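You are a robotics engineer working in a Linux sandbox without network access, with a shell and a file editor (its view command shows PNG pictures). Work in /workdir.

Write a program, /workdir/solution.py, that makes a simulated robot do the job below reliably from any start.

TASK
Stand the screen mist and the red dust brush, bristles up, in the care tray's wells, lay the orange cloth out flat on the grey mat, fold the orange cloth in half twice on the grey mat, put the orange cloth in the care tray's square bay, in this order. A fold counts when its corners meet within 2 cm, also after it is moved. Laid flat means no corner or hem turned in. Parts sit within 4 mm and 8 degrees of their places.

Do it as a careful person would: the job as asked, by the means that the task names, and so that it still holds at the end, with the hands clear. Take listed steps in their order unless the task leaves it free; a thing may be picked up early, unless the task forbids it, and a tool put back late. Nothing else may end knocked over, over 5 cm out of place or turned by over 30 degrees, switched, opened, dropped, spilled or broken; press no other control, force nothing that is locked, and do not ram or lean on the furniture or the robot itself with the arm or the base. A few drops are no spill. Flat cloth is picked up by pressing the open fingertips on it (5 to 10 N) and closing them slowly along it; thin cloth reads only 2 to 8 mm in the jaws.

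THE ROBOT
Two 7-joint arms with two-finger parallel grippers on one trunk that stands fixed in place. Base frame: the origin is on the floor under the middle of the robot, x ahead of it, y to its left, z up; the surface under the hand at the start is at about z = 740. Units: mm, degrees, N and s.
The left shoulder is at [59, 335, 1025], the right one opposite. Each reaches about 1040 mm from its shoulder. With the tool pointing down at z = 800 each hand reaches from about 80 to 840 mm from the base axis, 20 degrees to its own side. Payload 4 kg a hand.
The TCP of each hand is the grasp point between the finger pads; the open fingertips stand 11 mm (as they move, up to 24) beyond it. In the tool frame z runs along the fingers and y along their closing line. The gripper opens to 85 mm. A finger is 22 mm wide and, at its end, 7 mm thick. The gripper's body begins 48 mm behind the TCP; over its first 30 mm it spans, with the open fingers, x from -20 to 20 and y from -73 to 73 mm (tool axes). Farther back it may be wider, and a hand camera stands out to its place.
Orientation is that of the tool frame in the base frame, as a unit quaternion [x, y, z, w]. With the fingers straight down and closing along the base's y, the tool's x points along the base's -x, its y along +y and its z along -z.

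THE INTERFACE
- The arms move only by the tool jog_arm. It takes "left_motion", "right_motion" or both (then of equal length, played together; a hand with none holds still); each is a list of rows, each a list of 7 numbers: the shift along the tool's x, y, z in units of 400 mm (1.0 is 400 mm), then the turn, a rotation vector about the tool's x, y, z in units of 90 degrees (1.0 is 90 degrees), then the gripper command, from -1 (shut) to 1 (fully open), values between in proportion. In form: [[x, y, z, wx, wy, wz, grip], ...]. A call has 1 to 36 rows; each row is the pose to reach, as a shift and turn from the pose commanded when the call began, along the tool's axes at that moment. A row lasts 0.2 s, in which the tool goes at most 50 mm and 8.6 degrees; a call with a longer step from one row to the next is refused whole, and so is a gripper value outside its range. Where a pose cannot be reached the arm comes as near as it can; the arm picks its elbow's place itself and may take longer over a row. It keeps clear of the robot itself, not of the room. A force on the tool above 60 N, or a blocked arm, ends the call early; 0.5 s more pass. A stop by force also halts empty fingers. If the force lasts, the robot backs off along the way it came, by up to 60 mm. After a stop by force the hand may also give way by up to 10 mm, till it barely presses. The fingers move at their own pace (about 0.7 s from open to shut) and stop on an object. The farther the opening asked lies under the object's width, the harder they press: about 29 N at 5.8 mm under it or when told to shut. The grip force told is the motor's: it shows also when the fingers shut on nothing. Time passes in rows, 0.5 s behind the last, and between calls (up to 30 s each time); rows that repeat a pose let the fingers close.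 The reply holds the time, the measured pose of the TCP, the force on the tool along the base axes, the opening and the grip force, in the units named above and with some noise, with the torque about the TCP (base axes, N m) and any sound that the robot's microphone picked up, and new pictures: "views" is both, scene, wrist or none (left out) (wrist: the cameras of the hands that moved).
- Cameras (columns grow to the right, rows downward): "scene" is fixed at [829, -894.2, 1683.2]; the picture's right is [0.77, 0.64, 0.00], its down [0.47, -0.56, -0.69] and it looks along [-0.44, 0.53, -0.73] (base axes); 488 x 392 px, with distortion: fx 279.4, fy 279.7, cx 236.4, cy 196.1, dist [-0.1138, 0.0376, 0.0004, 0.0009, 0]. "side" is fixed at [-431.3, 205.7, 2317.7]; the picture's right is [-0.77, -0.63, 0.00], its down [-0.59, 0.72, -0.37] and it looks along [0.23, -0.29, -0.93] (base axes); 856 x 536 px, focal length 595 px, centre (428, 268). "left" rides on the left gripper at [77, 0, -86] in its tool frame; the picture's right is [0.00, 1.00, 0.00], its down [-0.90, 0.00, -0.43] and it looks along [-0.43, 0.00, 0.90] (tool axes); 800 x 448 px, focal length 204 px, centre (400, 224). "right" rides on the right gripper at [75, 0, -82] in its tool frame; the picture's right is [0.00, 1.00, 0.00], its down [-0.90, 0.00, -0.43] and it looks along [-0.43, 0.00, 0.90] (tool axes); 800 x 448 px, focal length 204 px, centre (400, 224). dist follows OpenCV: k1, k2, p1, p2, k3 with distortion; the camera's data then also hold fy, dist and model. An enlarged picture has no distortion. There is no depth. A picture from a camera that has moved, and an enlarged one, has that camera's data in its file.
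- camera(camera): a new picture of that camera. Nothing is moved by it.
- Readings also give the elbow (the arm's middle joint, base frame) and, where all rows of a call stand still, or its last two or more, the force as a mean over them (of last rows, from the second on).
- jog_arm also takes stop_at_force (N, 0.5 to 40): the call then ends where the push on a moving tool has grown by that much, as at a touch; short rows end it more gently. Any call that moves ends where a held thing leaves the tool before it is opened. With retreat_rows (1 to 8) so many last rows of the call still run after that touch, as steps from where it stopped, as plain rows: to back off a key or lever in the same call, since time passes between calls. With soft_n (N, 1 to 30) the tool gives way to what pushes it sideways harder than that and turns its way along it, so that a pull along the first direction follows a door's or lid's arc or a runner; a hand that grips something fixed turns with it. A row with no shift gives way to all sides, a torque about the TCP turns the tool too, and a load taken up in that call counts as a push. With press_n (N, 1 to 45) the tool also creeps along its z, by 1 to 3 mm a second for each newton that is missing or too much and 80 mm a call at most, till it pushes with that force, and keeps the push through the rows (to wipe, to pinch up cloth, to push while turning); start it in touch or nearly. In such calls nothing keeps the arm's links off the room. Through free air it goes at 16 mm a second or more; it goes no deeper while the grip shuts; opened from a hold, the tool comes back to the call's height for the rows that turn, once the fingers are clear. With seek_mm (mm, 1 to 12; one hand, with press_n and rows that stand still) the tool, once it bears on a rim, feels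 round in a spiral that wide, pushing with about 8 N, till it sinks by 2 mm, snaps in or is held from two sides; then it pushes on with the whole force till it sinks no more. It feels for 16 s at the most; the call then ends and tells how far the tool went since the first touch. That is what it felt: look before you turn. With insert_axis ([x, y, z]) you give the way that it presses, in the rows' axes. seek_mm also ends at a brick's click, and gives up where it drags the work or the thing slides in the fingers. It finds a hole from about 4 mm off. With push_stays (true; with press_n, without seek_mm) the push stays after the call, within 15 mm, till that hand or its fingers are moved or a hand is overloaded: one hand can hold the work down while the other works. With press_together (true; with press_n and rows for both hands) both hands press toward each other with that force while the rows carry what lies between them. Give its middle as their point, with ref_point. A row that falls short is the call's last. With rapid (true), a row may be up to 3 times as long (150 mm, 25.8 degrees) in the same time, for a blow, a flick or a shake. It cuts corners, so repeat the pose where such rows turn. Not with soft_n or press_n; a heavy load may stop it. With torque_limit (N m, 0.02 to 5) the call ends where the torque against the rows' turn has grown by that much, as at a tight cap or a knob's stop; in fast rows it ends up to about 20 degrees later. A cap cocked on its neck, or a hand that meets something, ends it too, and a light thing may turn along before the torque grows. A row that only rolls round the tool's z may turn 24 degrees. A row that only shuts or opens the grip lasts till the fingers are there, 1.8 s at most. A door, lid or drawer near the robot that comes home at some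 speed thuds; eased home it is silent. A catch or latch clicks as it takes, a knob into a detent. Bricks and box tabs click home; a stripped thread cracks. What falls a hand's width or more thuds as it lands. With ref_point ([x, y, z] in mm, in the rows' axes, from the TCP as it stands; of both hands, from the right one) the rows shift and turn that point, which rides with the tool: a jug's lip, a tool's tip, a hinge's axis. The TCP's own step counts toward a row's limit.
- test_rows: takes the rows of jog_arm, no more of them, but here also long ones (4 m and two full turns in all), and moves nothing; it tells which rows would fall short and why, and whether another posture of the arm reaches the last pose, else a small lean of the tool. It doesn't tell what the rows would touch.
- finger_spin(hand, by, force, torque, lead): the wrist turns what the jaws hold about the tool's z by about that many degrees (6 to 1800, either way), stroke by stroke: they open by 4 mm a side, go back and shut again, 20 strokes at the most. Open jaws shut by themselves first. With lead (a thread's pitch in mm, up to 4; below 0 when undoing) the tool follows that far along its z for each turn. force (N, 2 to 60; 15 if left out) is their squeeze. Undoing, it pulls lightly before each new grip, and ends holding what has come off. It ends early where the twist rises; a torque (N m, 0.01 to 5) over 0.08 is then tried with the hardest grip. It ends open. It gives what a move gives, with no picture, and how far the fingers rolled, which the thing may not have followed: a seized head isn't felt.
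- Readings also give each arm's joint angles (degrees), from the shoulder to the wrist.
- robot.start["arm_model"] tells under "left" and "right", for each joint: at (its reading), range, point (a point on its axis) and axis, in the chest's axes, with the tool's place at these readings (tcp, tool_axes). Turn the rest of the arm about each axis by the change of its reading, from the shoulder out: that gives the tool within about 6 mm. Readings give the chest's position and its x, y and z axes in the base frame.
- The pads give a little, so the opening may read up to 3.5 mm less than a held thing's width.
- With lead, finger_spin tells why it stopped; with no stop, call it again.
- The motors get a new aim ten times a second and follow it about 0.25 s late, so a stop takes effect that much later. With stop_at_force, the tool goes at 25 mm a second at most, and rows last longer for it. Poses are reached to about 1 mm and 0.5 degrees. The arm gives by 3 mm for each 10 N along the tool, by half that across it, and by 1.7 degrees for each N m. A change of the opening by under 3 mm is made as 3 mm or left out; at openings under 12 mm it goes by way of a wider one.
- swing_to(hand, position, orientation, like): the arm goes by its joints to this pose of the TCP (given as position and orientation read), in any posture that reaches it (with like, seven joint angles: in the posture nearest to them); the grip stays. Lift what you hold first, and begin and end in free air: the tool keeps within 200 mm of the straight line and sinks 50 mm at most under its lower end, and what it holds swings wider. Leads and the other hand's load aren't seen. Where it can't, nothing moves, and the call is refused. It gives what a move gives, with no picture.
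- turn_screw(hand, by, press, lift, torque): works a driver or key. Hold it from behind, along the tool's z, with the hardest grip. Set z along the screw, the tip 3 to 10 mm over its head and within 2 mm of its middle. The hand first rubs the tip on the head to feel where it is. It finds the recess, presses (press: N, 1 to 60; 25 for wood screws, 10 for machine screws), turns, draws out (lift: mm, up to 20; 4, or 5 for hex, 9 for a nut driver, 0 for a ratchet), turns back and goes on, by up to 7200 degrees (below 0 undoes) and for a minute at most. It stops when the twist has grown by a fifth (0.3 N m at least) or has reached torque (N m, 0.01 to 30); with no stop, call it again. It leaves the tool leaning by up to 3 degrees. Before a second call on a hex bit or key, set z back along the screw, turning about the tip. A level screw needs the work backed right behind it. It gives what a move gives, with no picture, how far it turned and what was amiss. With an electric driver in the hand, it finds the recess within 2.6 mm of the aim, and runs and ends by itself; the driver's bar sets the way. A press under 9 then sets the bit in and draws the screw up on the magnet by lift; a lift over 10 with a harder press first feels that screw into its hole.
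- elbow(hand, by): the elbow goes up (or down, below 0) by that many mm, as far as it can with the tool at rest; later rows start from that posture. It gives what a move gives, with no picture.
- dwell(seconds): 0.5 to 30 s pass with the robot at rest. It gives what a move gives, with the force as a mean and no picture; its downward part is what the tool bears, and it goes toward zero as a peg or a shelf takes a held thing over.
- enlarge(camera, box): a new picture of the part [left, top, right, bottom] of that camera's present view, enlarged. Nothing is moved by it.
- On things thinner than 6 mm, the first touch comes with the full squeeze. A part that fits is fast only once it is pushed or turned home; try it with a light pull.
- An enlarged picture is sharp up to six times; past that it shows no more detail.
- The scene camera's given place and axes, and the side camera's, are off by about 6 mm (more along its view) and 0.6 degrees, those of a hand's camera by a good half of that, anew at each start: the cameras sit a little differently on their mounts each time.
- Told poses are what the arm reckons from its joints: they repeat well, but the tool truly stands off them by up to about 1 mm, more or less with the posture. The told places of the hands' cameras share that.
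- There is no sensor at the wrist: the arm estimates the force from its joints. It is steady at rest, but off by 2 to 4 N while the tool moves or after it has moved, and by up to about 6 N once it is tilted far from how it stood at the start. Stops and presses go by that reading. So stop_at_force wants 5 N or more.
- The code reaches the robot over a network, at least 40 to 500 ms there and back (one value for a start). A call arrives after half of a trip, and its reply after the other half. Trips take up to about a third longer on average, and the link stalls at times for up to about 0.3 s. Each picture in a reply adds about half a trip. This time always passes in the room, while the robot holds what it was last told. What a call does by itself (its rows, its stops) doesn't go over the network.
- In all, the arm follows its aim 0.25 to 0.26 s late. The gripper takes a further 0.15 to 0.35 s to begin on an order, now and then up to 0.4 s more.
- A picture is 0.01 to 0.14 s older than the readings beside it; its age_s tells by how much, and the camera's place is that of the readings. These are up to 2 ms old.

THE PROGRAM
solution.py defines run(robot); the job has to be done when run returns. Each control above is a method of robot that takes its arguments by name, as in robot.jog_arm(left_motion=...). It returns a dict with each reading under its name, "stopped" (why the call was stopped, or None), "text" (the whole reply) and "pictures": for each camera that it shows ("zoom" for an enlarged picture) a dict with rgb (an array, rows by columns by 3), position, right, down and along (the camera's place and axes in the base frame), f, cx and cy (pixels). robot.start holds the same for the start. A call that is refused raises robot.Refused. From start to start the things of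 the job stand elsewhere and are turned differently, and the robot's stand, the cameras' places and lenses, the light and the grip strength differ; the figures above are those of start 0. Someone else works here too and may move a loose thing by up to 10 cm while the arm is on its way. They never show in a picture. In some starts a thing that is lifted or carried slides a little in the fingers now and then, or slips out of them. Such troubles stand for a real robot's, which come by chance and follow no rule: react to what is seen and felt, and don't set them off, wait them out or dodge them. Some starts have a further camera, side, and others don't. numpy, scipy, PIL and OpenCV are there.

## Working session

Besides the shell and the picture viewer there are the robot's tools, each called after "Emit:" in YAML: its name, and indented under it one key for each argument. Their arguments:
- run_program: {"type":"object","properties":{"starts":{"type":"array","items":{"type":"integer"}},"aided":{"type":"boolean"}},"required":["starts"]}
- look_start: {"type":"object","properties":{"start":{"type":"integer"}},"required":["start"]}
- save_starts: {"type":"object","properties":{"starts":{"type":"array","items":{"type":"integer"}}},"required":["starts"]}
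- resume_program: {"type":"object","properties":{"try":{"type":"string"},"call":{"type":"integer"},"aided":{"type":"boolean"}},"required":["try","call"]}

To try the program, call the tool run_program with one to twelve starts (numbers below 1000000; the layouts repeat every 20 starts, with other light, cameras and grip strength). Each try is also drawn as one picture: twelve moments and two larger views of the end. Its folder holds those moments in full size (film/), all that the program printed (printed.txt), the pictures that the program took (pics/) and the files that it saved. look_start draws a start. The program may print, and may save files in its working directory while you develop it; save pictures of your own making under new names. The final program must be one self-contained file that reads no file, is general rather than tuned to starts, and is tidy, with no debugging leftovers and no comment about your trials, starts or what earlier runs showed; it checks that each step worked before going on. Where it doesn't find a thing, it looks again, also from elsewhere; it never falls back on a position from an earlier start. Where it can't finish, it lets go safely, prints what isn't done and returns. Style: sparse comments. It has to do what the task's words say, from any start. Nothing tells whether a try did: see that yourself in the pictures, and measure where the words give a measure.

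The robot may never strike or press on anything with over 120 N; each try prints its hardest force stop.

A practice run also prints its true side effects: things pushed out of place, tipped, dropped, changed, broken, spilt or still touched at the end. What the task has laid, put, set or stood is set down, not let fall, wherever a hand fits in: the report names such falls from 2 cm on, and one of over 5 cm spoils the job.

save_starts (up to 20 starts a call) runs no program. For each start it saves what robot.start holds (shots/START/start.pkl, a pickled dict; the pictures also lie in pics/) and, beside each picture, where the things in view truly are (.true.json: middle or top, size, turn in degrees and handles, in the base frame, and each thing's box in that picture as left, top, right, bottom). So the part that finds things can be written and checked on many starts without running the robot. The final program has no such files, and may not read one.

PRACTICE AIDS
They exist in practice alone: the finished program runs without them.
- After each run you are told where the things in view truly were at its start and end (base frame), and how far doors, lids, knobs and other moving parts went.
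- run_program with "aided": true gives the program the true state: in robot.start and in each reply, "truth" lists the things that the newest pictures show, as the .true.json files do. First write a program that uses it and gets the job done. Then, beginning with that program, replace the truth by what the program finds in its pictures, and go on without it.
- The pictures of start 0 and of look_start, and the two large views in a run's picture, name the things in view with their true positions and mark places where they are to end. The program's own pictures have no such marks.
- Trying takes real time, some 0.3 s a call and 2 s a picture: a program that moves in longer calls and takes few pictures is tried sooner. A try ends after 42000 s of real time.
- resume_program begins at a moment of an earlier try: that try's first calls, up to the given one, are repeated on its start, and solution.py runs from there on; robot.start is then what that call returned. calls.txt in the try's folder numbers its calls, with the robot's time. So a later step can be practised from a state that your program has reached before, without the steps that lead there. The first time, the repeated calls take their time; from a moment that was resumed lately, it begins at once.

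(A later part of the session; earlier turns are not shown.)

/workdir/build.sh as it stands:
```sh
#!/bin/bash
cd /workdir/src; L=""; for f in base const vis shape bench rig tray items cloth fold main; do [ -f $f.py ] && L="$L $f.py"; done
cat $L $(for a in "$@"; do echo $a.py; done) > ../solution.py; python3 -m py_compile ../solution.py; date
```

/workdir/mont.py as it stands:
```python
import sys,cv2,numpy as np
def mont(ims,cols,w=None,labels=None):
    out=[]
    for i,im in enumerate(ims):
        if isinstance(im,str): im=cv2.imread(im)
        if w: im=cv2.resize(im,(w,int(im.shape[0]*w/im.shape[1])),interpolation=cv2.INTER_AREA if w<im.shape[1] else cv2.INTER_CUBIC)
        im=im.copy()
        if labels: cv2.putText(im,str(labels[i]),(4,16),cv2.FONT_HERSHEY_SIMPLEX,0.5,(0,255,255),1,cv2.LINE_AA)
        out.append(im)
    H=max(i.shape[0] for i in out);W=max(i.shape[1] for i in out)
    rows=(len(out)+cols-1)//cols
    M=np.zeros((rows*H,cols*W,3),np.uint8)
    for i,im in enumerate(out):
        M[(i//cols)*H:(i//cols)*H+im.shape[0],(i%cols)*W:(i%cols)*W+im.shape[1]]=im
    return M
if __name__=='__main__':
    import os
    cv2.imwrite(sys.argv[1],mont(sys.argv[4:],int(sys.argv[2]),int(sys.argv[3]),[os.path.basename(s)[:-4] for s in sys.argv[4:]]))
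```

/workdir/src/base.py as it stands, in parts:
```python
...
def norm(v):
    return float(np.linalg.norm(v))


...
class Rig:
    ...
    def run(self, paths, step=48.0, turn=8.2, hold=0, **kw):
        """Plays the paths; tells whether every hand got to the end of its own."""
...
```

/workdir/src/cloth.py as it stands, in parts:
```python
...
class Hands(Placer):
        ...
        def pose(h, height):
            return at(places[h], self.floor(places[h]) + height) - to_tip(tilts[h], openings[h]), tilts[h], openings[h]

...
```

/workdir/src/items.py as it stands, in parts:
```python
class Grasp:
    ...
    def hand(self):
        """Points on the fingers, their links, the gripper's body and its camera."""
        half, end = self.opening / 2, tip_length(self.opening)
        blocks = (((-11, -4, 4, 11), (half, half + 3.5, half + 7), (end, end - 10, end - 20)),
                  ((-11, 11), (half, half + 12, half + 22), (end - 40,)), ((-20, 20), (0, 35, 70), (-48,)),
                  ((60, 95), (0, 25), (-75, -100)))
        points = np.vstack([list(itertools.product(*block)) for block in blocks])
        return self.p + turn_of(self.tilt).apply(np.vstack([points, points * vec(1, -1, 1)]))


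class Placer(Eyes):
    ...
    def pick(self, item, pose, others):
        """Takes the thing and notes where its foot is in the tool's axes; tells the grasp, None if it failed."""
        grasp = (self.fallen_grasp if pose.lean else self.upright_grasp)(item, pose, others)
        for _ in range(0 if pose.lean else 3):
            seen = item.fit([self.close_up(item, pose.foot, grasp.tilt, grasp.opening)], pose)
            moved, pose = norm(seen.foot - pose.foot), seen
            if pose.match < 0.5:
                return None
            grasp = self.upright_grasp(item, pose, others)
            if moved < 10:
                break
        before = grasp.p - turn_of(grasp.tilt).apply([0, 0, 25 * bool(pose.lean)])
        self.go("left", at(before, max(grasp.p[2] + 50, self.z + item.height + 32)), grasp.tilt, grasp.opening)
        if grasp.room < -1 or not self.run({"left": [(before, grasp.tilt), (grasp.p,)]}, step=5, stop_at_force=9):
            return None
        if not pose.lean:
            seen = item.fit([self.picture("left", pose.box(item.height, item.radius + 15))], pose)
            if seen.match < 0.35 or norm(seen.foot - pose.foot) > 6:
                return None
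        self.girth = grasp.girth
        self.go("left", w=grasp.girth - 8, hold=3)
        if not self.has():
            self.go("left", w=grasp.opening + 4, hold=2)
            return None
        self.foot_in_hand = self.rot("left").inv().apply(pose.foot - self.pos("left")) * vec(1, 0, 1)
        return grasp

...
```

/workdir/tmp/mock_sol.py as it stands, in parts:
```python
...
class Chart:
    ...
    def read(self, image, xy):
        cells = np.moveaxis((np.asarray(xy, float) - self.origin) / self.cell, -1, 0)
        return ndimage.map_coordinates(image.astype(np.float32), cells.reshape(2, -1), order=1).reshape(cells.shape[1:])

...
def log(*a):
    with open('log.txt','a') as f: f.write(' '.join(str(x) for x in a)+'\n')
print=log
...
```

```bash
cd /workdir && for s in 82 83 88 91; do echo == $s; awk '/>> fold_once/{f=1} f' runs/070_start$s/log.txt | grep -E 'gather|stretch|carry|lay_down|unpinch|CHECK|left_beh|recover' | head -12 | sed -E 's/ jog_//; s/ [0-9.]+s\/[0-9]+//' | cut -c1-250; done
```

```text
== 82
CHECK True [-1.7  0.2] 3.9 pairs [2, 1] spread 298 
#289 gather<fold_again | l [519,107,767] [91,-14,0] w6.1 F[-2,1,7] T0.19 r0.2 | r [521,-26,767] [-89,-23,0] w4.8 F[-1,0,7] T-0.08 r0.1 C[[645,-25,742],[392,-27,742],[388,-33,741],[649,-27,741]] 0.45
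#290 gather<fold_again | l [520,107,784] [91,-14,0] w4.8 F[0,1,0] | r [522,-27,781] [-89,-22,0] w4.5 F[1,0,-1] C[[643,-24,742],[395,-25,742],[391,-33,741],[649,-26,741]] 0.44
#291 stretch<fold_again | l [520,116,785] [91,-14,0] w0.0 F[0,1,0] | r [522,-35,782] [-89,-22,0] w4.5 F[0,1,0] C[[644,-24,742],[395,-28,742],[391,-35,741],[649,-25,741]] 0.44 STOP stopped in row 4 (left hand): the held thing left the tool; the comman
#292 rise<recover | l [520,116,942] [91,-14,0] w0.0 F[1,1,0] C[[644,-24,742],[395,-28,742],[391,-35,741],[649,-25,741]] 0.44
#293 recover<fold_and_stow | l [470,260,1070] [0,12,0] w84.8 F[0,0,0] C[[644,-24,742],[395,-28,742],[391,-35,741],[649,-25,741]] 0.44
#294 recover<fold_and_stow | r [522,-46,779] [-90,0,0] w4.5 F[0,0,-1] C[[649,-34,742],[395,-41,742],[391,-46,741],[652,-33,741]] 0.43
#295 let_go<recover | r [522,-46,779] [-90,0,0] w50.4 F[-1,0,0] C[[649,-33,742],[395,-41,742],[391,-46,741],[653,-33,741]] 0.43
>> recover None
#303 gather<pinch | l [633,52,766] [14,0,0] w1.9 F[0,3,8] T0.05 r-0.3 | r [454,-46,766] [79,0,0] w1.9 F[-1,0,8] T-0.15 r-0.3 C[[656,-35,742],[439,-48,741],[392,-46,741],[653,-33,741]] 0.41
#304 gather<pinch | l [631,51,781] [14,0,0] w1.9 F[0,0,0] | r [454,-49,780] [79,0,0] w1.9 F[0,0,-3] C[[655,-36,741],[442,-47,742],[392,-46,741],[653,-33,741]] 0.41
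#305 carry<lay_away | l [367,139,1079] [75,0,0] w1.9 F[1,0,0] | r [368,-63,1080] [100,0,0] w1.9 F[2,0,0] C[[390,142,965],[354,-66,1045],[349,-42,805],[350,176,894]] 0.21
== 83
CHECK True [4.8 1. ] 5.0 pairs [4, 29] spread 297 
#257 gather<fold_again | l [620,-26,766] [90,-14,0] w2.0 F[-3,2,8] T-0.07 r-0.3 | r [620,-157,766] [-90,-22,0] w6.8 F[-2,0,7] T0.10 r0.0 C[[488,-160,741],[489,-154,742],[747,-161,745],[730,-141,744]] 0.45
#258 gather<fold_again | l [619,-24,779] [90,-14,0] w2.0 F[-1,1,-2] | r [619,-157,781] [-90,-22,0] w1.5 F[-1,-1,-1] C[[489,-160,741],[490,-155,742],[743,-159,747],[726,-139,746]] 0.43
#259 stretch<fold_again | l [619,-20,780] [90,-14,0] w2.0 F[-2,-1,-1] | r [618,-160,781] [-90,-22,0] w1.5 F[0,2,1] C[[491,-159,741],[491,-154,742],[741,-157,748],[725,-137,747]] 0.42 STOP stopped in row 5 (right hand): the force on the tool changed b
>> stretch 146.35
#260 carry<fold_again | l [618,-21,814] [90,-14,0] w2.0 F[-1,-2,-1] | r [619,-160,816] [-90,-22,0] w1.5 F[-2,2,-1] C[[498,-155,741],[499,-151,742],[729,-159,748],[719,-134,747]] 0.4
#261 Nones/5898 came left_behind<fold_again C[[498,-155,741],[499,-151,742],[729,-159,748],[718,-134,747]] 0.4
>> left_behind 0.88
#262 unpinch<fold_again | l [621,-21,771] [90,-14,0] w2.0 F[-1,0,1] | r [620,-160,769] [-90,-23,0] w1.5 F[-1,2,3] C[[499,-155,741],[497,-151,741],[743,-152,741],[721,-130,743]] 0.41
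#263 unpinch<fold_again | l [620,-21,767] [90,-14,0] w2.0 F[-2,0,6] T-0.04 r-0.1 | r [620,-160,769] [-90,-23,0] w1.5 F[-1,2,6] T0.05 r0.0 C[[499,-155,741],[497,-151,741],[743,-152,742],[721,-130,743]] 0.41
#264 unpinch<fold_again | l [618,-21,762] [90,-14,0] w51.5 F[-2,2,4] T0.05 r-0.0 | r [619,-159,763] [-90,-22,0] w51.2 F[-3,-1,4] T0.25 r-0.1 C[[499,-155,741],[497,-151,741],[741,-150,742],[721,-130,745]] 0.41
#265 unpinch<fold_again | l [619,-21,790] [90,-14,0] w51.5 F[-1,0,-2] | r [619,-158,791] [-90,-22,0] w50.8 F[-1,-1,-2] C[[499,-155,741],[497,-151,741],[741,-150,742],[721,-130,744]] 0.42
== 88
CHECK True [ 0.8 -1.3] 5.6 pairs [3, 5] spread 300 
#178 gather<fold_again | l [616,123,767] [90,-14,0] w1.9 F[-1,-1,7] T-0.05 r-0.1 | r [614,-5,768] [-90,-22,0] w1.6 F[-4,-2,6] T0.36 r-0.1 C[[742,-14,742],[734,-8,742],[484,-5,745],[488,-7,741]] 0.45
#179 gather<fold_again | l [615,124,782] [89,-14,0] w1.9 F[-1,0,0] | r [615,-6,783] [-90,-22,0] w1.6 F[-2,-1,-1] C[[740,-14,742],[731,-9,742],[485,-6,747],[488,-7,741]] 0.44
#180 stretch<fold_again | l [615,125,782] [89,-14,0] w1.9 F[-1,-3,1] | r [614,-7,784] [-90,-23,0] w1.6 F[-1,1,0] C[[740,-14,742],[730,-9,742],[486,-7,746],[488,-7,741]] 0.44 STOP stopped in row 4 (left hand): the force on the tool changed by as much
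>> stretch 138.55
#181 carry<fold_again | l [616,124,816] [89,-14,0] w1.9 F[-2,-1,1] | r [615,-6,818] [-90,-22,0] w1.6 F[0,0,1] C[[726,-14,744],[708,-11,742],[501,-9,746],[503,-10,741]] 0.4
#182 Nones/2470 came left_behind<fold_again C[[726,-14,744],[708,-11,742],[501,-9,746],[503,-10,741]] 0.4
>> left_behind 0.0
#183 carry<lay_ridge | l [616,124,902] [90,-14,0] w1.9 F[-1,-1,1] | r [615,-6,901] [-91,-22,0] w1.6 F[-1,0,0] C[[624,-17,754],[638,-13,794],[582,-1,749],[592,-1,746]] 0.13
#184 carry<lay_down | l [722,29,924] [90,-14,0] w1.9 F[0,0,1] | r [722,-102,925] [-90,-22,0] w1.6 F[-2,2,-1] C[[741,-111,779],[752,-116,820],[703,-96,769],[711,-97,768]] 0.12
#185 carry<lay_down | l [462,29,778] [90,-14,-25] w1.9 F[0,-1,1] | r [462,-102,779] [-90,-22,25] w1.6 F[-1,1,2] C[[597,-112,746],[562,-108,743],[598,-99,741],[603,-97,741]] 0.25
#186 lay_down<lay_ridge | l [417,29,840] [90,-14,-25] w40.0 F[-1,0,1] | r [419,-101,841] [-90,-22,25] w40.4 F[0,-2,0] C[[597,-112,746],[562,-109,743],[598,-98,741],[602,-97,741]] 0.27
== 91
CHECK True [ 1.  -0.2] 5.6 pairs [5, 6] spread 301 
#160 gather<fold_again | l [618,124,767] [90,-14,0] w6.1 F[-1,2,8] T-0.02 r-0.2 | r [618,-7,767] [-90,-22,0] w5.1 F[-2,1,8] T0.08 r0.2 C[[748,-7,746],[492,-11,746],[485,-12,741],[747,-12,741]] 0.45
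#161 gather<fold_again | l [617,124,783] [90,-14,0] w1.6 F[0,2,1] | r [617,-8,782] [-90,-22,0] w2.6 F[0,1,-2] C[[739,-2,748],[495,-10,746],[486,-12,741],[744,-8,741]] 0.44
#162 stretch<fold_again | l [617,128,784] [90,-14,0] w1.6 F[0,0,3] | r [617,-12,782] [-90,-22,0] w2.6 F[0,3,0] C[[738,0,747],[496,-10,746],[487,-13,741],[745,-7,741]] 0.43 STOP stopped in row 5 (right hand): the force on the tool changed by as muc
>> stretch 145.86
#163 carry<fold_again | l [617,128,818] [90,-14,0] w1.6 F[-1,0,1] | r [616,-11,816] [-90,-22,0] w2.6 F[-2,2,0] C[[723,-1,748],[513,-12,745],[500,-19,741],[731,-8,741]] 0.39
#164 Nones/2561 came left_behind<fold_again C[[723,-1,748],[513,-12,744],[500,-19,741],[731,-8,741]] 0.39
>> left_behind 0.0
#165 carry<lay_ridge | l [617,128,900] [90,-14,0] w1.6 F[-1,0,0] | r [617,-11,901] [-90,-22,0] w2.6 F[0,1,0] C[[646,6,752],[593,4,754],[599,-19,746],[617,-7,744]] 0.15
#166 carry<lay_down | l [722,32,925] [91,-14,-3] w1.6 F[-2,0,1] | r [724,-106,926] [-90,-22,0] w2.6 F[-1,1,0] C[[753,-87,777],[705,-90,777],[708,-115,770],[713,-99,770]] 0.14
#167 carry<lay_down | l [463,31,778] [90,-14,-25] w1.6 F[-1,-2,1] | r [464,-109,778] [-89,-22,25] w2.6 F[1,2,1] C[[598,-90,751],[593,-91,741],[603,-112,742],[603,-101,743]] 0.24
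#168 lay_down<lay_ridge | l [419,31,840] [90,-14,-25] w40.3 F[-1,0,1] | r [420,-106,841] [-89,-22,25] w40.0 F[-1,-1,0] C[[596,-93,752],[591,-92,741],[601,-113,742],[601,-102,743]] 0.26
```

```bash
cd /workdir && python3 - <<'E'
def sub(f,a,b):
    s=open(f).read(); assert s.count(a)==1,(f,a,s.count(a)); open(f,'w').write(s.replace(a,b))
sub('src/items.py',"(half, half + 3.5, half + 7), (end,","np.arange(self.girth / 2 + 2, half + 8), (end,")
sub('src/items.py',"if grasp.room < -1 or not","if (pose.lean and grasp.room < 0.5) or not")
E
./build.sh dev blog exp22 guard; python3 tmp/gtest.py | cut -c1-150; for s in 84 85 87; do echo == $s; awk '/>> fold_once/{f=1} f' runs/070_start$s/log.txt | grep -E 'gather|stretch<|carry|lay_down|unpinch|CHECK|BAY|recover' | head -22 | sed -E 's/ jog_//; s/ [0-9.]+s\/[0-9]+//; s/ \[-?[0-9]+,-?[0-9]+,-?[0-9]+\] w/ w/g; s/ F\[[^]]*\]//g; s/ T-?[0-9.]+ r-?[0-9.]+//g' | cut -c1-190; done; ls runs/070_start{84,85,87,88,91}/k*{left_behind,look_into}* | cut -d/ -f2-
```

```text
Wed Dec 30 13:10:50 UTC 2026
([721, 247, 772], [57, 0, 0], np.float64(9.4), 23.6, False, np.float64(0.0))
([508, 238, 770], [93, 0, 0], np.float64(6.5), 54, False, np.float64(1.0))
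([733, 342, 775], [18, 30, -13], np.float64(3.2), 54, False, np.float64(1.0))
wall ([508, 236, 769], [90, 0, 0], np.float64(7.0), 54, False, np.float64(1.0))
mat ([510, 100, 768], [0, -25, 0], np.float64(11.1), 23.6, True, np.float64(0.0)) ([567, 140, 768], [80, -25, 0], np.float64(11.1), 23.6, True, np.flo
propped ([504, 236, 776], [90, 0, -15], np.float64(7.0), 54, False, np.float64(1.0))
mist ([502, 237, 778], [0, -25, 0], np.float64(-1.0), 38, True, np.float64(0.0)) ([612, 100, 774], [0, -25, 0], np.float64(42.0), 38, True, np.float64
(738, 315) [67, 81] -174 ([779, 397, 773], [6, 0, 0], np.float64(-1.5), 23.6, False, np.float64(0.0))
(538, 315) [67, 82] -5 ([586, 395, 772], [-5, -25, 0], np.float64(-1.5), 23.6, True, np.float64(0.0))
(738, 315) [82, -67] -93 ([786, 263, 772], [-94, 0, 14], np.float64(-1.4), 23.6, False, np.float64(0.0))
(638, 215) [76, -56] 108 ([679, 171, 772], [109, -25, 0], np.float64(-1.4), 23.6, True, np.float64(0.0))
4 16
== 84
CHECK True [ 0.7 -0.7] 6.8 pairs [1, 4] spread 300 
#284 gather<fold_again | l [565,122,766] w6.0 | r [567,-8,766] w6.0 C[[697,-10,742],[696,-11,741],[433,-12,741],[438,-6,745]] 0.46
#285 gather<fold_again | l [564,122,781] w2.0 | r [566,-8,782] w2.8 C[[694,-11,742],[695,-11,741],[437,-14,741],[440,-7,745]] 0.45
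#286 stretch<fold_again | l [564,130,780] w2.0 | r [566,-15,782] w2.8 C[[694,-10,742],[695,-11,741],[437,-14,741],[440,-8,746]] 0.44
#287 carry<fold_again | l [564,129,815] w2.0 | r [566,-15,818] w2.8 C[[679,-13,742],[681,-13,741],[452,-15,741],[455,-9,747]] 0.41
#289 carry<lay_ridge | l [565,129,901] w2.0 | r [567,-15,901] w2.8 C[[576,-10,746],[576,-11,743],[561,-11,743],[559,-5,749]] 0.09
#290 carry<lay_down | l [672,34,924] w2.0 | r [671,-111,923] w2.8 C[[676,-104,768],[676,-105,765],[665,-106,764],[661,-99,771]] 0.08
#291 carry<lay_down | l [413,35,779] w2.0 | r [414,-111,780] w2.8 C[[549,-108,744],[552,-109,743],[549,-106,742],[541,-103,741]] 0.25
#292 lay_down<lay_ridge | l [367,33,839] w40.0 | r [372,-111,836] w40.0 C[[546,-109,744],[549,-109,743],[546,-107,742],[538,-104,741]] 0.27
CHECK True [4. 1.] 10.7 pairs [3, 8] spread 12 [[1, -2, 2], [4, -2, 0], [1, 0, 0], [-7, 3, -2]]
#303 gather<pinch | l [435,4,766] w5.2 C[[547,-109,744],[549,-109,743],[546,-107,742],[538,-104,741]] 0.24
#304 gather<pinch | l [434,3,781] w4.8 C[[546,-109,744],[548,-109,743],[546,-107,742],[538,-104,741]] 0.24
#305 carry<stow | l [428,74,786] w4.8 C[[484,-74,744],[489,-78,743],[487,-77,742],[483,-75,741]] 0.25
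#306 carry<stow | l [429,194,804] w4.8 C[[431,42,744],[435,36,744],[432,36,741],[429,39,741]] 0.24
#307 carry<stow | l [443,274,827] w4.8 C[[420,136,744],[422,130,743],[419,130,741],[416,133,741]] 0.22
#308 carry<stow | l [463,339,827] w4.8 C[[417,200,743],[418,195,742],[415,196,741],[413,199,741]] 0.23
#309 carry<stow | l [506,389,817] w4.8 C[[428,260,752],[429,255,752],[428,256,745],[426,260,741]] 0.22
#310 carry<lay_down | l [577,413,792] w4.8 C[[458,327,774],[457,323,774],[455,326,776],[454,331,777]] 0.23
#311 carry<lay_down | l [586,422,779] w5.2 C[[464,327,767],[463,323,767],[460,327,770],[458,332,774]] 0.25
#312 lay_down<stow | l [622,456,832] w50.4 C[[465,330,764],[464,326,764],[462,330,766],[460,334,770]] 0.27
BAY False [ 7.4 -0.5] 11.6 [-17, 21] -10 out 7.0 spread 10 [[-90, -34, 20], [-91, -38, 20], [-93, -34, 22], [-95, -30, 26]]
#320 gather<pinch | l [556,365,770] w5.2 C[[492,310,763],[466,325,764],[462,329,765],[461,334,769]] 0.24
== 85
CHECK True [ 1.2 -1.5] 5.4 pairs [8, 7] spread 301 
#271 gather<fold_again | l [618,26,767] w4.5 | r [618,-107,767] w3.8 C[[746,-107,741],[745,-107,741],[485,-109,741],[491,-108,744]] 0.45
#272 gather<fold_again | l [616,27,781] w1.9 | r [618,-107,782] w2.9 C[[744,-106,741],[743,-106,741],[488,-110,741],[494,-109,744]] 0.44
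#273 stretch<fold_again | l [616,28,782] w1.9 | r [618,-108,782] w2.9 C[[744,-106,741],[743,-106,741],[489,-110,741],[494,-109,744]] 0.44 STOP stopped in row 4 (right hand): the force on the
#274 carry<fold_again | l [616,27,816] w1.9 | r [618,-108,818] w2.9 C[[730,-108,742],[729,-108,741],[504,-113,741],[510,-112,744]] 0.41
#276 carry<lay_ridge | l [616,27,902] w1.9 | r [618,-107,902] w2.9 C[[628,-96,746],[615,-98,746],[605,-110,745],[599,-100,751]] 0.11
#277 carry<lay_down | l [719,-69,924] w1.9 | r [724,-204,926] w2.9 C[[726,-191,770],[723,-194,770],[711,-209,769],[706,-199,774]] 0.09
#278 carry<lay_down | l [464,-71,778] w1.9 | r [464,-206,779] w2.9 C[[600,-205,743],[600,-205,742],[595,-212,741],[592,-203,741]] 0.25
#279 lay_down<lay_ridge | l [419,-70,840] w40.0 | r [420,-205,840] w40.3 C[[597,-206,743],[596,-205,742],[591,-212,741],[589,-203,741]] 0.27
CHECK True [3.9 2. ] 13.1 pairs [8, 8] spread 9 [[4, 0, 1], [3, 2, 0], [-2, -6, -1], [-4, 4, -1]]
#290 gather<pinch | l [484,-97,767] w2.9 C[[598,-206,742],[597,-204,742],[590,-212,741],[589,-203,741]] 0.24
#291 gather<pinch | l [485,-96,781] w2.9 C[[598,-206,742],[597,-204,742],[590,-212,741],[589,-203,741]] 0.24
#292 carry<stow | l [477,-25,787] w2.9 C[[550,-164,744],[549,-164,743],[541,-179,741],[542,-178,741]] 0.25
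#293 carry<stow | l [479,94,805] w2.9 C[[507,-53,744],[507,-53,743],[492,-67,741],[493,-67,741]] 0.24
#294 carry<stow | l [493,175,827] w2.9 C[[504,39,744],[503,39,743],[484,25,741],[484,25,741]] 0.22
#295 carry<stow | l [512,241,828] w2.9 C[[498,96,743],[498,98,742],[475,88,741],[476,88,741]] 0.23
#296 carry<stow | l [554,290,816] w2.9 C[[505,144,769],[506,148,769],[486,144,746],[488,147,741]] 0.23
#297 carry<lay_down | l [626,315,793] w2.9 C[[525,199,749],[528,201,748],[511,210,770],[510,211,770]] 0.24
#298 carry<lay_down | l [636,323,779] w2.9 C[[531,204,748],[532,206,747],[511,215,768],[510,215,768]] 0.26
#299 lay_down<stow | l [670,358,833] w50.9 C[[534,208,748],[535,210,747],[512,220,767],[511,221,766]] 0.28
BAY False [23.9 -0.4] 22.8 [-9, 14] -4 out 3.0 spread 32 [[-71, -57, 4], [-70, -55, 3], [-93, -45, 23], [-94, -44, 22]]
#307 gather<pinch | l [606,265,770] w1.6 C[[551,211,748],[537,210,752],[512,220,766],[511,220,765]] 0.24
== 87
CHECK True [ 0.5 -1.2] 5.4 pairs [1, 1] spread 299 
#199 gather<fold_again | l [621,20,767] w5.5 | r [622,-109,768] w6.1 C[[489,-112,742],[488,-113,741],[755,-112,741],[752,-110,742]] 0.46
#200 gather<fold_again | l [621,22,781] w2.0 | r [623,-110,783] w3.2 C[[493,-112,742],[492,-114,741],[753,-112,741],[750,-109,742]] 0.46
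#201 stretch<fold_again | l [621,28,781] w2.0 | r [622,-117,784] w3.2 C[[494,-112,742],[494,-113,741],[751,-112,741],[748,-109,742]] 0.46
#202 carry<fold_again | l [621,28,816] w2.0 | r [623,-116,818] w3.2 C[[510,-113,742],[510,-115,741],[738,-112,741],[736,-109,742]] 0.42
#204 carry<lay_ridge | l [621,28,902] w2.0 | r [622,-116,902] w3.2 C[[622,-105,746],[625,-104,741],[627,-109,742],[638,-105,746]] 0.08
#205 carry<lay_down | l [718,-66,925] w2.0 | r [723,-210,926] w3.2 C[[716,-201,770],[717,-199,764],[721,-204,766],[727,-200,770]] 0.07
#206 carry<lay_down | l [471,-65,779] w2.0 | r [470,-210,780] w3.2 C[[591,-205,741],[603,-199,741],[602,-207,741],[601,-204,743]] 0.23
#207 lay_down<lay_ridge | l [425,-68,835] w40.3 | r [426,-211,836] w40.0 C[[588,-202,741],[600,-196,741],[598,-203,741],[598,-201,743]] 0.27
CHECK True [3.1 0.2] 11.1 pairs [10, 7] spread 13 [[-8, -2, 0], [4, 4, 0], [2, -2, 0], [2, 0, 2]]
#218 gather<pinch | l [483,-94,766] w5.5 C[[588,-202,741],[600,-196,741],[598,-203,742],[598,-201,743]] 0.24
#219 gather<pinch | l [484,-94,781] w2.9 C[[587,-201,741],[599,-195,741],[597,-202,742],[597,-199,743]] 0.24
#220 carry<stow | l [477,-26,787] w2.9 C[[526,-164,741],[539,-163,741],[535,-169,742],[535,-166,743]] 0.23
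#221 carry<stow | l [479,93,805] w2.9 C[[489,-48,741],[501,-51,741],[496,-55,742],[497,-52,743]] 0.23
#222 carry<stow | l [492,173,828] w2.9 C[[487,42,741],[499,38,741],[495,36,742],[496,40,743]] 0.21
#223 carry<stow | l [514,239,829] w2.3 C[[487,106,741],[498,99,741],[492,97,741],[492,101,743]] 0.22
#224 carry<stow | l [555,288,818] w2.3 C[[514,157,773],[524,150,776],[521,149,777],[521,154,777]] 0.21
#225 carry<lay_down | l [627,313,794] w2.9 C[[530,203,745],[536,189,746],[534,191,746],[535,197,748]] 0.23
#226 carry<lay_down | l [635,320,782] w2.9 C[[535,207,745],[541,193,746],[539,195,747],[540,201,748]] 0.23
#227 lay_down<stow | l [672,358,832] w50.5 C[[538,213,745],[544,199,746],[542,200,746],[544,210,748]] 0.26
BAY True [-0.5  5.6] 19.9 [1, 19] 7 out -1.0 spread 15 [[-67, -50, 1], [-61, -64, 2], [-63, -63, 2], [-61, -53, 4]]
070_start84/k288_left_behind_r.pkl
070_start84/k314_look_into_l.pkl
070_start84/k316_look_into_l.pkl
070_start85/k275_left_behind_r.pkl
070_start85/k301_look_into_l.pkl
070_start85/k303_look_into_l.pkl
070_start87/k203_left_behind_r.pkl
070_start87/k229_look_into_l.pkl
070_start88/k182_left_behind_r.pkl
070_start91/k164_left_behind_r.pklls: cannot access 'runs/070_start88/k*look_into*': No such file or directory
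ls: cannot access 'runs/070_start91/k*look_into*': No such file or directory
```

```bash
cd /workdir && python3 - <<'E'
import re,glob,subprocess
fs=[]
for s in (82,84,85,90,87):
    last=None; prev=''
    L=open(f'runs/070_start{s}/log.txt').read().split('\n')
    for i,l in enumerate(L):
        m=re.match(r'#(\d+).*enla look',l)
        if m: last=int(m[1])
        if l.startswith('OPEN'):
            o=int(l.split()[1].split('/')[0]); nxt=[x for x in L[i+1:i+4] if 'PINCH' in x]
            if o>=88 and nxt: fs.append(f'070_start{s}/k{last:03d}*'); print(s,last,l)
subprocess.run(['python3','kv.py','4','480']+fs)
E
```

```text
82 148 OPEN 89/94 box [-2, -9] -2 [148.3, 148.6] gap 43.4 fill 0.904
82 234 OPEN 96/100 box [3, 3] 2 [148.8, 148.4] gap 10.1 fill 0.969
84 136 OPEN 93/97 box [4, 3] 1 [148.7, 148.4] gap 19.4 fill 0.938
84 198 OPEN 92/97 box [-1, 9] 3 [148.5, 148.7] gap 36.8 fill 0.933
85 137 OPEN 92/97 box [0, 0] 1 [148.6, 148.3] gap 38.5 fill 0.936
85 199 OPEN 92/96 box [-2, -4] -2 [148.4, 148.7] gap 39.1 fill 0.928
90 238 OPEN 94/98 box [4, -8] -5 [148.6, 147.8] gap 30.6 fill 0.951
```

View /workdir/tmp/a.png

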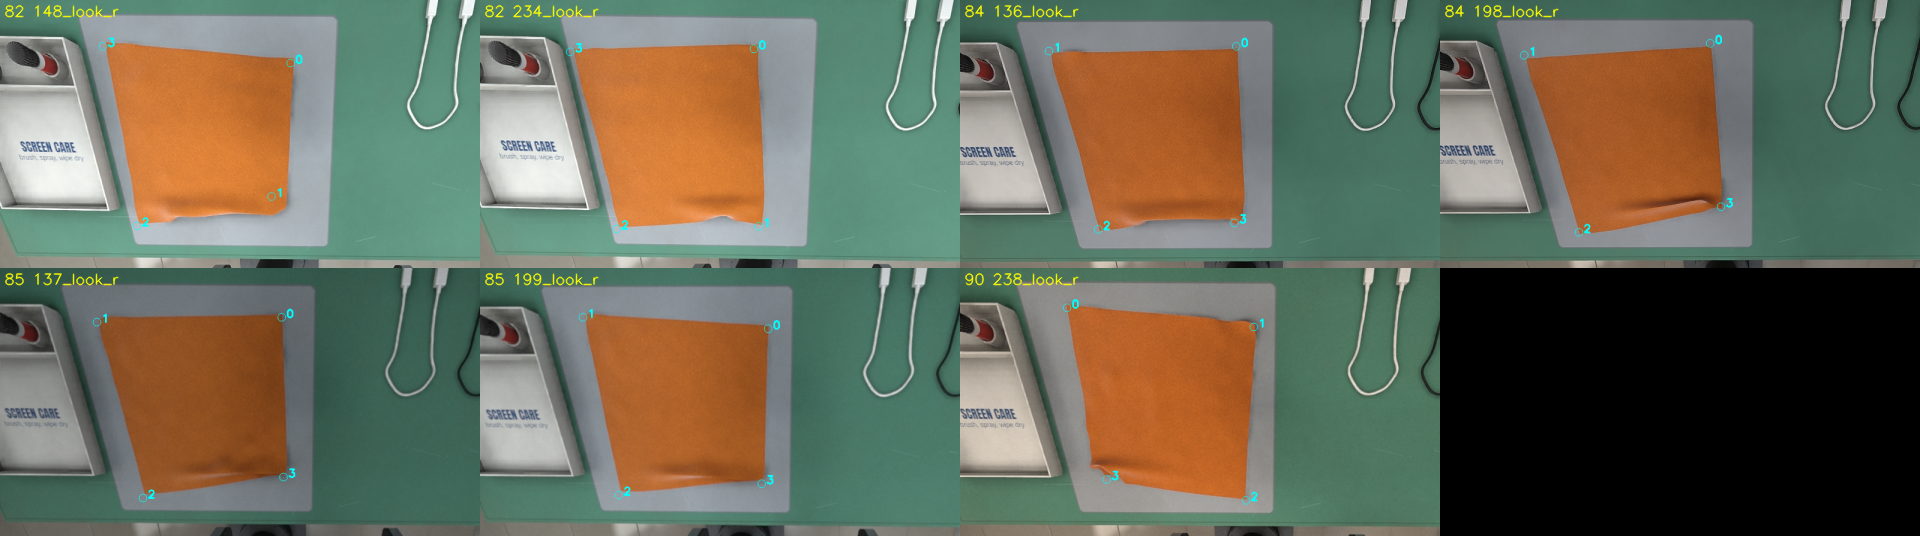

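```bash
cd /workdir && cat > tmp/lf.py <<'E'
import re,glob,ast,sys,numpy as np
for d in sorted(glob.glob('runs/052_start*')+glob.glob('runs/070_start*')):
    L=open(d+'/log.txt').read().split('\n')
    for i,l in enumerate(L):
        if l.startswith('>> lay_flat'):
            j=max(k for k in range(i) if 'PINCH left' in L[k]); seg=L[j:i]
            out=[]
            def C(x): return np.array(ast.literal_eval(re.search(r' C(\[\[.*?\]\])',x)[1]))
            def P(x,h): return np.array(ast.literal_eval(re.search(r'\| '+h+r' (\[.*?\])',x)[1]))
            def W(x,h): return float(re.search(r'\| '+h+r' \[.*?\] \[.*?\] w([0-9.]+)',x)[1])
            td=[x for x in seg if 'touch_down' in x][-1]; ga=[x for x in seg if 'gather' in x][-1]; ca=[x for x in seg if 'carry' in x]; un=[x for x in seg if 'unpinch' in x]
            if not un: continue
            for h in 'lr':
                k=np.argmin(np.linalg.norm(C(td)[:,:2]-P(td,h)[:2],axis=1))
                f=lambda x:(C(x)[k]-P(x,h)).tolist()
                out.append(f"{h} td{f(td)[:2]} w{W(ga,h)} air{f(ca[1])} low{f(ca[-1])} un{f(un[-2])[:2]}".replace(' ',' ').replace(', ',','))
            o=[x.split()[1] for x in L[i:i+60] if x.startswith('OPEN')][:3]
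            print(d[5:8],d[-2:],' | '.join(out),' '.join(o))
E
python3 tmp/lf.py
```

```text
052 60 l td[-35,12] w2.1 air[26,0,-36] low[-17,7,-25] un[-30,8] | r td[-34,-6] w2.1 air[22,-10,-34] low[-1,-14,-30] un[17,-19] 85/90 87/91 90/94
052 61 l td[-33,15] w1.9 air[13,6,-41] low[-18,10,-27] un[-16,8] | r td[-34,-9] w1.9 air[0,-5,-42] low[-18,-8,-25] un[-14,-5] 87/91 96/99 97/100
052 62 l td[-35,6] w2.0 air[12,6,-44] low[-18,12,-28] un[-14,-2] | r td[-32,-13] w2.4 air[5,-4,-41] low[-17,-7,-27] un[-17,-9] 89/92 95/100 96/100
052 62 l td[-35,1] w2.0 air[-4,8,-40] low[-20,13,-26] un[-22,4] | r td[-38,20] w2.0 air[12,37,-33] low[3,36,-34] un[15,52] 74/79
052 63 l td[-33,12] w2.1 air[24,-1,-38] low[-18,11,-25] un[-26,10] | r td[-33,-7] w2.1 air[17,-8,-40] low[-17,-11,-26] un[-18,-9] 93/95 98/100 98/100
052 64 l td[-34,-24] w8.7 air[-3,-27,-32] low[-14,-31,-23] un[-3,-14] | r td[-35,-8] w2.1 air[18,-4,-42] low[-17,-7,-26] un[-2,-6] 71/75 74/76 74/76
052 64 l td[-32,-27] w2.3 air[-5,-28,-4] low[0,-26,0] un[23,-46] | r td[-33,-10] w2.1 air[20,-3,-39] low[-17,-12,-27] un[-16,-7] 79/82 84/86 84/87
052 64 l td[-33,-24] w2.1 air[-2,-19,11] low[4,-20,10] un[-8,-11] | r td[-35,-11] w2.1 air[16,-6,-41] low[-17,-13,-26] un[-16,-12] 88/90
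052 65 l td[-35,-22] w2.3 air[4,-29,-24] low[-9,-26,-20] un[0,-7] | r td[-36,-7] w2.0 air[9,-9,-39] low[-17,-12,-27] un[-20,-2] 74/79 69/73 62/63
052 65 l td[-39,-21] w2.0 air[-9,-19,-11] low[-2,-22,-2] un[11,-19] | r td[-36,-9] w2.0 air[20,-9,-46] low[-18,-11,-31] un[8,-7] 
052 66 l td[-38,14] w2.0 air[-1,-9,-49] low[-21,-14,-27] un[-13,-13] | r td[-36,-11] w2.0 air[8,-9,-41] low[-16,-12,-27] un[-2,-6] 87/91 91/95 91/96
052 66 l td[-37,12] w2.0 air[-7,1,-35] low[-17,4,-26] un[-4,5] | r td[-35,-7] w2.3 air[7,-16,-37] low[-14,-17,-26] un[-14,-15] 
052 67 l td[-34,13] w2.0 air[11,3,-40] low[-17,10,-26] un[-19,8] | r td[-33,-4] w2.0 air[3,-4,-38] low[-19,-8,-26] un[-5,-5] 90/96 96/100 97/100
052 68 l td[-37,7] w2.5 air[17,8,-41] low[-18,10,-30] un[-32,12] | r td[-23,-22] w2.1 air[19,4,-37] low[-15,-5,-27] un[-14,-5] 82/86 85/89 86/91
052 68 l td[-35,12] w2.1 air[8,8,-41] low[-18,12,-28] un[-23,7] | r td[-39,-7] w2.1 air[12,-1,-41] low[-17,-9,-28] un[2,-12] 88/94 87/92 90/93
052 69 l td[-37,8] w2.0 air[-5,9,-30] low[-18,12,-25] un[-30,11] | r td[-34,-17] w2.0 air[3,1,-35] low[-18,-6,-26] un[-33,-7] 93/99 97/100 97/100
052 69 l td[-35,13] w2.5 air[5,7,-39] low[-19,10,-27] un[-8,7] | r td[-35,-8] w2.0 air[23,-4,-40] low[-18,-11,-25] un[-12,-10] 
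052 70 l td[-33,12] w1.9 air[9,12,-40] low[-17,14,-26] un[-29,13] | r td[-35,-9] w1.9 air[15,0,-41] low[-18,-9,-29] un[9,-8] 80/84 83/88 90/95
052 70 l td[-38,13] w1.9 air[10,12,-41] low[-17,13,-26] un[-29,12] | r td[-34,-8] w1.9 air[14,3,-44] low[-19,-7,-30] un[-29,-2] 91/94 93/98 94/99
052 74 l td[-35,14] w2.3 air[30,4,-35] low[-12,14,-33] un[-16,12] | r td[-38,-10] w2.0 air[26,-2,-35] low[-17,-8,-25] un[-22,-7] 90/96 98/100 98/100
070 81 l td[-41,-4] w2.0 air[5,-37,-22] low[-2,-36,-24] un[27,-42] | r td[-35,16] w2.0 air[4,-9,-40] low[-18,-13,-29] un[5,-10] 70/74 68/72 68/73
070 82 l td[-35,11] w1.9 air[0,11,-40] low[-16,12,-30] un[-22,4] | r td[-30,-18] w12.8 air[9,-7,-37] low[-9,-4,-31] un[26,-4] 82/87 86/90 88/93
070 82 l td[-35,13] w1.9 air[2,12,-44] low[-17,13,-32] un[-29,12] | r td[-40,-13] w1.9 air[7,-7,-44] low[-18,-10,-31] un[-24,-6] 91/94 94/99 95/99
070 82 l td[-35,13] w1.9 air[2,10,-43] low[-16,12,-33] un[-13,8] | r td[-38,-5] w1.9 air[3,-4,-43] low[-17,-8,-31] un[-17,-8] 89/91 98/100 98/100
070 83 l td[-27,20] w2.0 air[7,-2,-36] low[-17,8,-26] un[-27,7] | r td[-38,-2] w2.0 air[19,-6,-42] low[-18,-7,-27] un[-30,-8] 94/97 98/100 99/100
070 84 l td[-33,15] w2.0 air[14,9,-41] low[-6,13,-36] un[-30,11] | r td[-37,-6] w2.0 air[16,-3,-45] low[-18,-6,-29] un[-7,13] 89/94 92/95 93/98
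070 84 l td[-35,15] w2.0 air[13,10,-42] low[-17,11,-30] un[-30,10] | r td[-35,-5] w2.0 air[10,-3,-42] low[-17,-6,-30] un[7,-4] 89/94 91/96 92/98
070 84 l td[-34,13] w2.4 air[8,8,-41] low[-16,10,-31] un[-30,10] | r td[-37,-8] w2.4 air[8,-4,-42] low[-16,-6,-30] un[-22,-5] 92/99 93/98 94/100
070 85 l td[-31,16] w1.9 air[22,4,-39] low[-18,12,-31] un[-23,5] | r td[-37,-3] w1.9 air[14,-6,-41] low[-18,-9,-31] un[13,-6] 84/88 88/93 92/95
070 85 l td[-36,11] w1.9 air[20,5,-40] low[-6,14,-37] un[-18,9] | r td[-34,-7] w1.9 air[12,-4,-41] low[-17,-8,-31] un[8,-7] 86/89 90/94 92/97
070 85 l td[-36,10] w1.9 air[20,3,-40] low[-7,14,-37] un[-10,10] | r td[-35,-7] w2.6 air[12,-5,-40] low[-18,-11,-30] un[-30,-13] 91/94 96/100 98/100
070 87 l td[-34,12] w2.3 air[15,5,-42] low[-16,9,-32] un[-31,10] | r td[-37,-4] w2.0 air[26,-5,-36] low[-5,-8,-37] un[-29,-8] 92/98 92/98 93/99
070 88 l td[-29,-4] w1.9 air[-3,-7,-254] low[227,-2,-33] un[267,-2] | r td[9,-32] w1.9 air[1,-26,-206] low[198,14,-31] un[237,14] 76/79 82/85 86/90
070 90 l td[-35,7] w2.0 air[12,9,-42] low[-18,9,-33] un[2,5] | r td[-38,-13] w2.0 air[22,-2,-39] low[-17,-11,-30] un[-32,-10] 88/92 90/94 91/97
070 90 l td[-44,2] w2.4 air[7,-26,-45] low[-25,-11,-14] un[-7,-25] | r td[-38,12] w2.0 air[7,-2,-40] low[-19,-12,-33] un[-23,-9] 76/83
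070 91 l td[-26,25] w1.9 air[5,7,-38] low[-18,10,-26] un[-18,11] | r td[-38,-5] w2.6 air[12,-2,-40] low[-15,-10,-36] un[-17,-6] 86/91 90/94 92/97
```

```bash
cd /workdir && cat > seq.py <<'E'
import re,sys,subprocess
fs=[]
for a in sys.argv[3:]:
    d,lo,hi=(a.split(':')+['0','9999'])[:3] if a.count(':')==0 else a.split(':')
    L=open(f'/workdir/runs/{d}/log.txt').read().split('\n'); last=None
    for i,l in enumerate(L):
        m=re.match(r'#(\d+).*enla look',l)
        if m: last=int(m[1])
        if l.startswith('OPEN') and int(lo)<=last<=int(hi) and any('PINCH' in x for x in L[i+1:i+4]): fs.append(f'{d}/k{last:03d}*')
subprocess.run(['python3','kv.py',sys.argv[1],sys.argv[2]]+fs)
E
python3 seq.py 5 390 070_start81:0:400 070_start90:0:200
```

```text
(no output)
```

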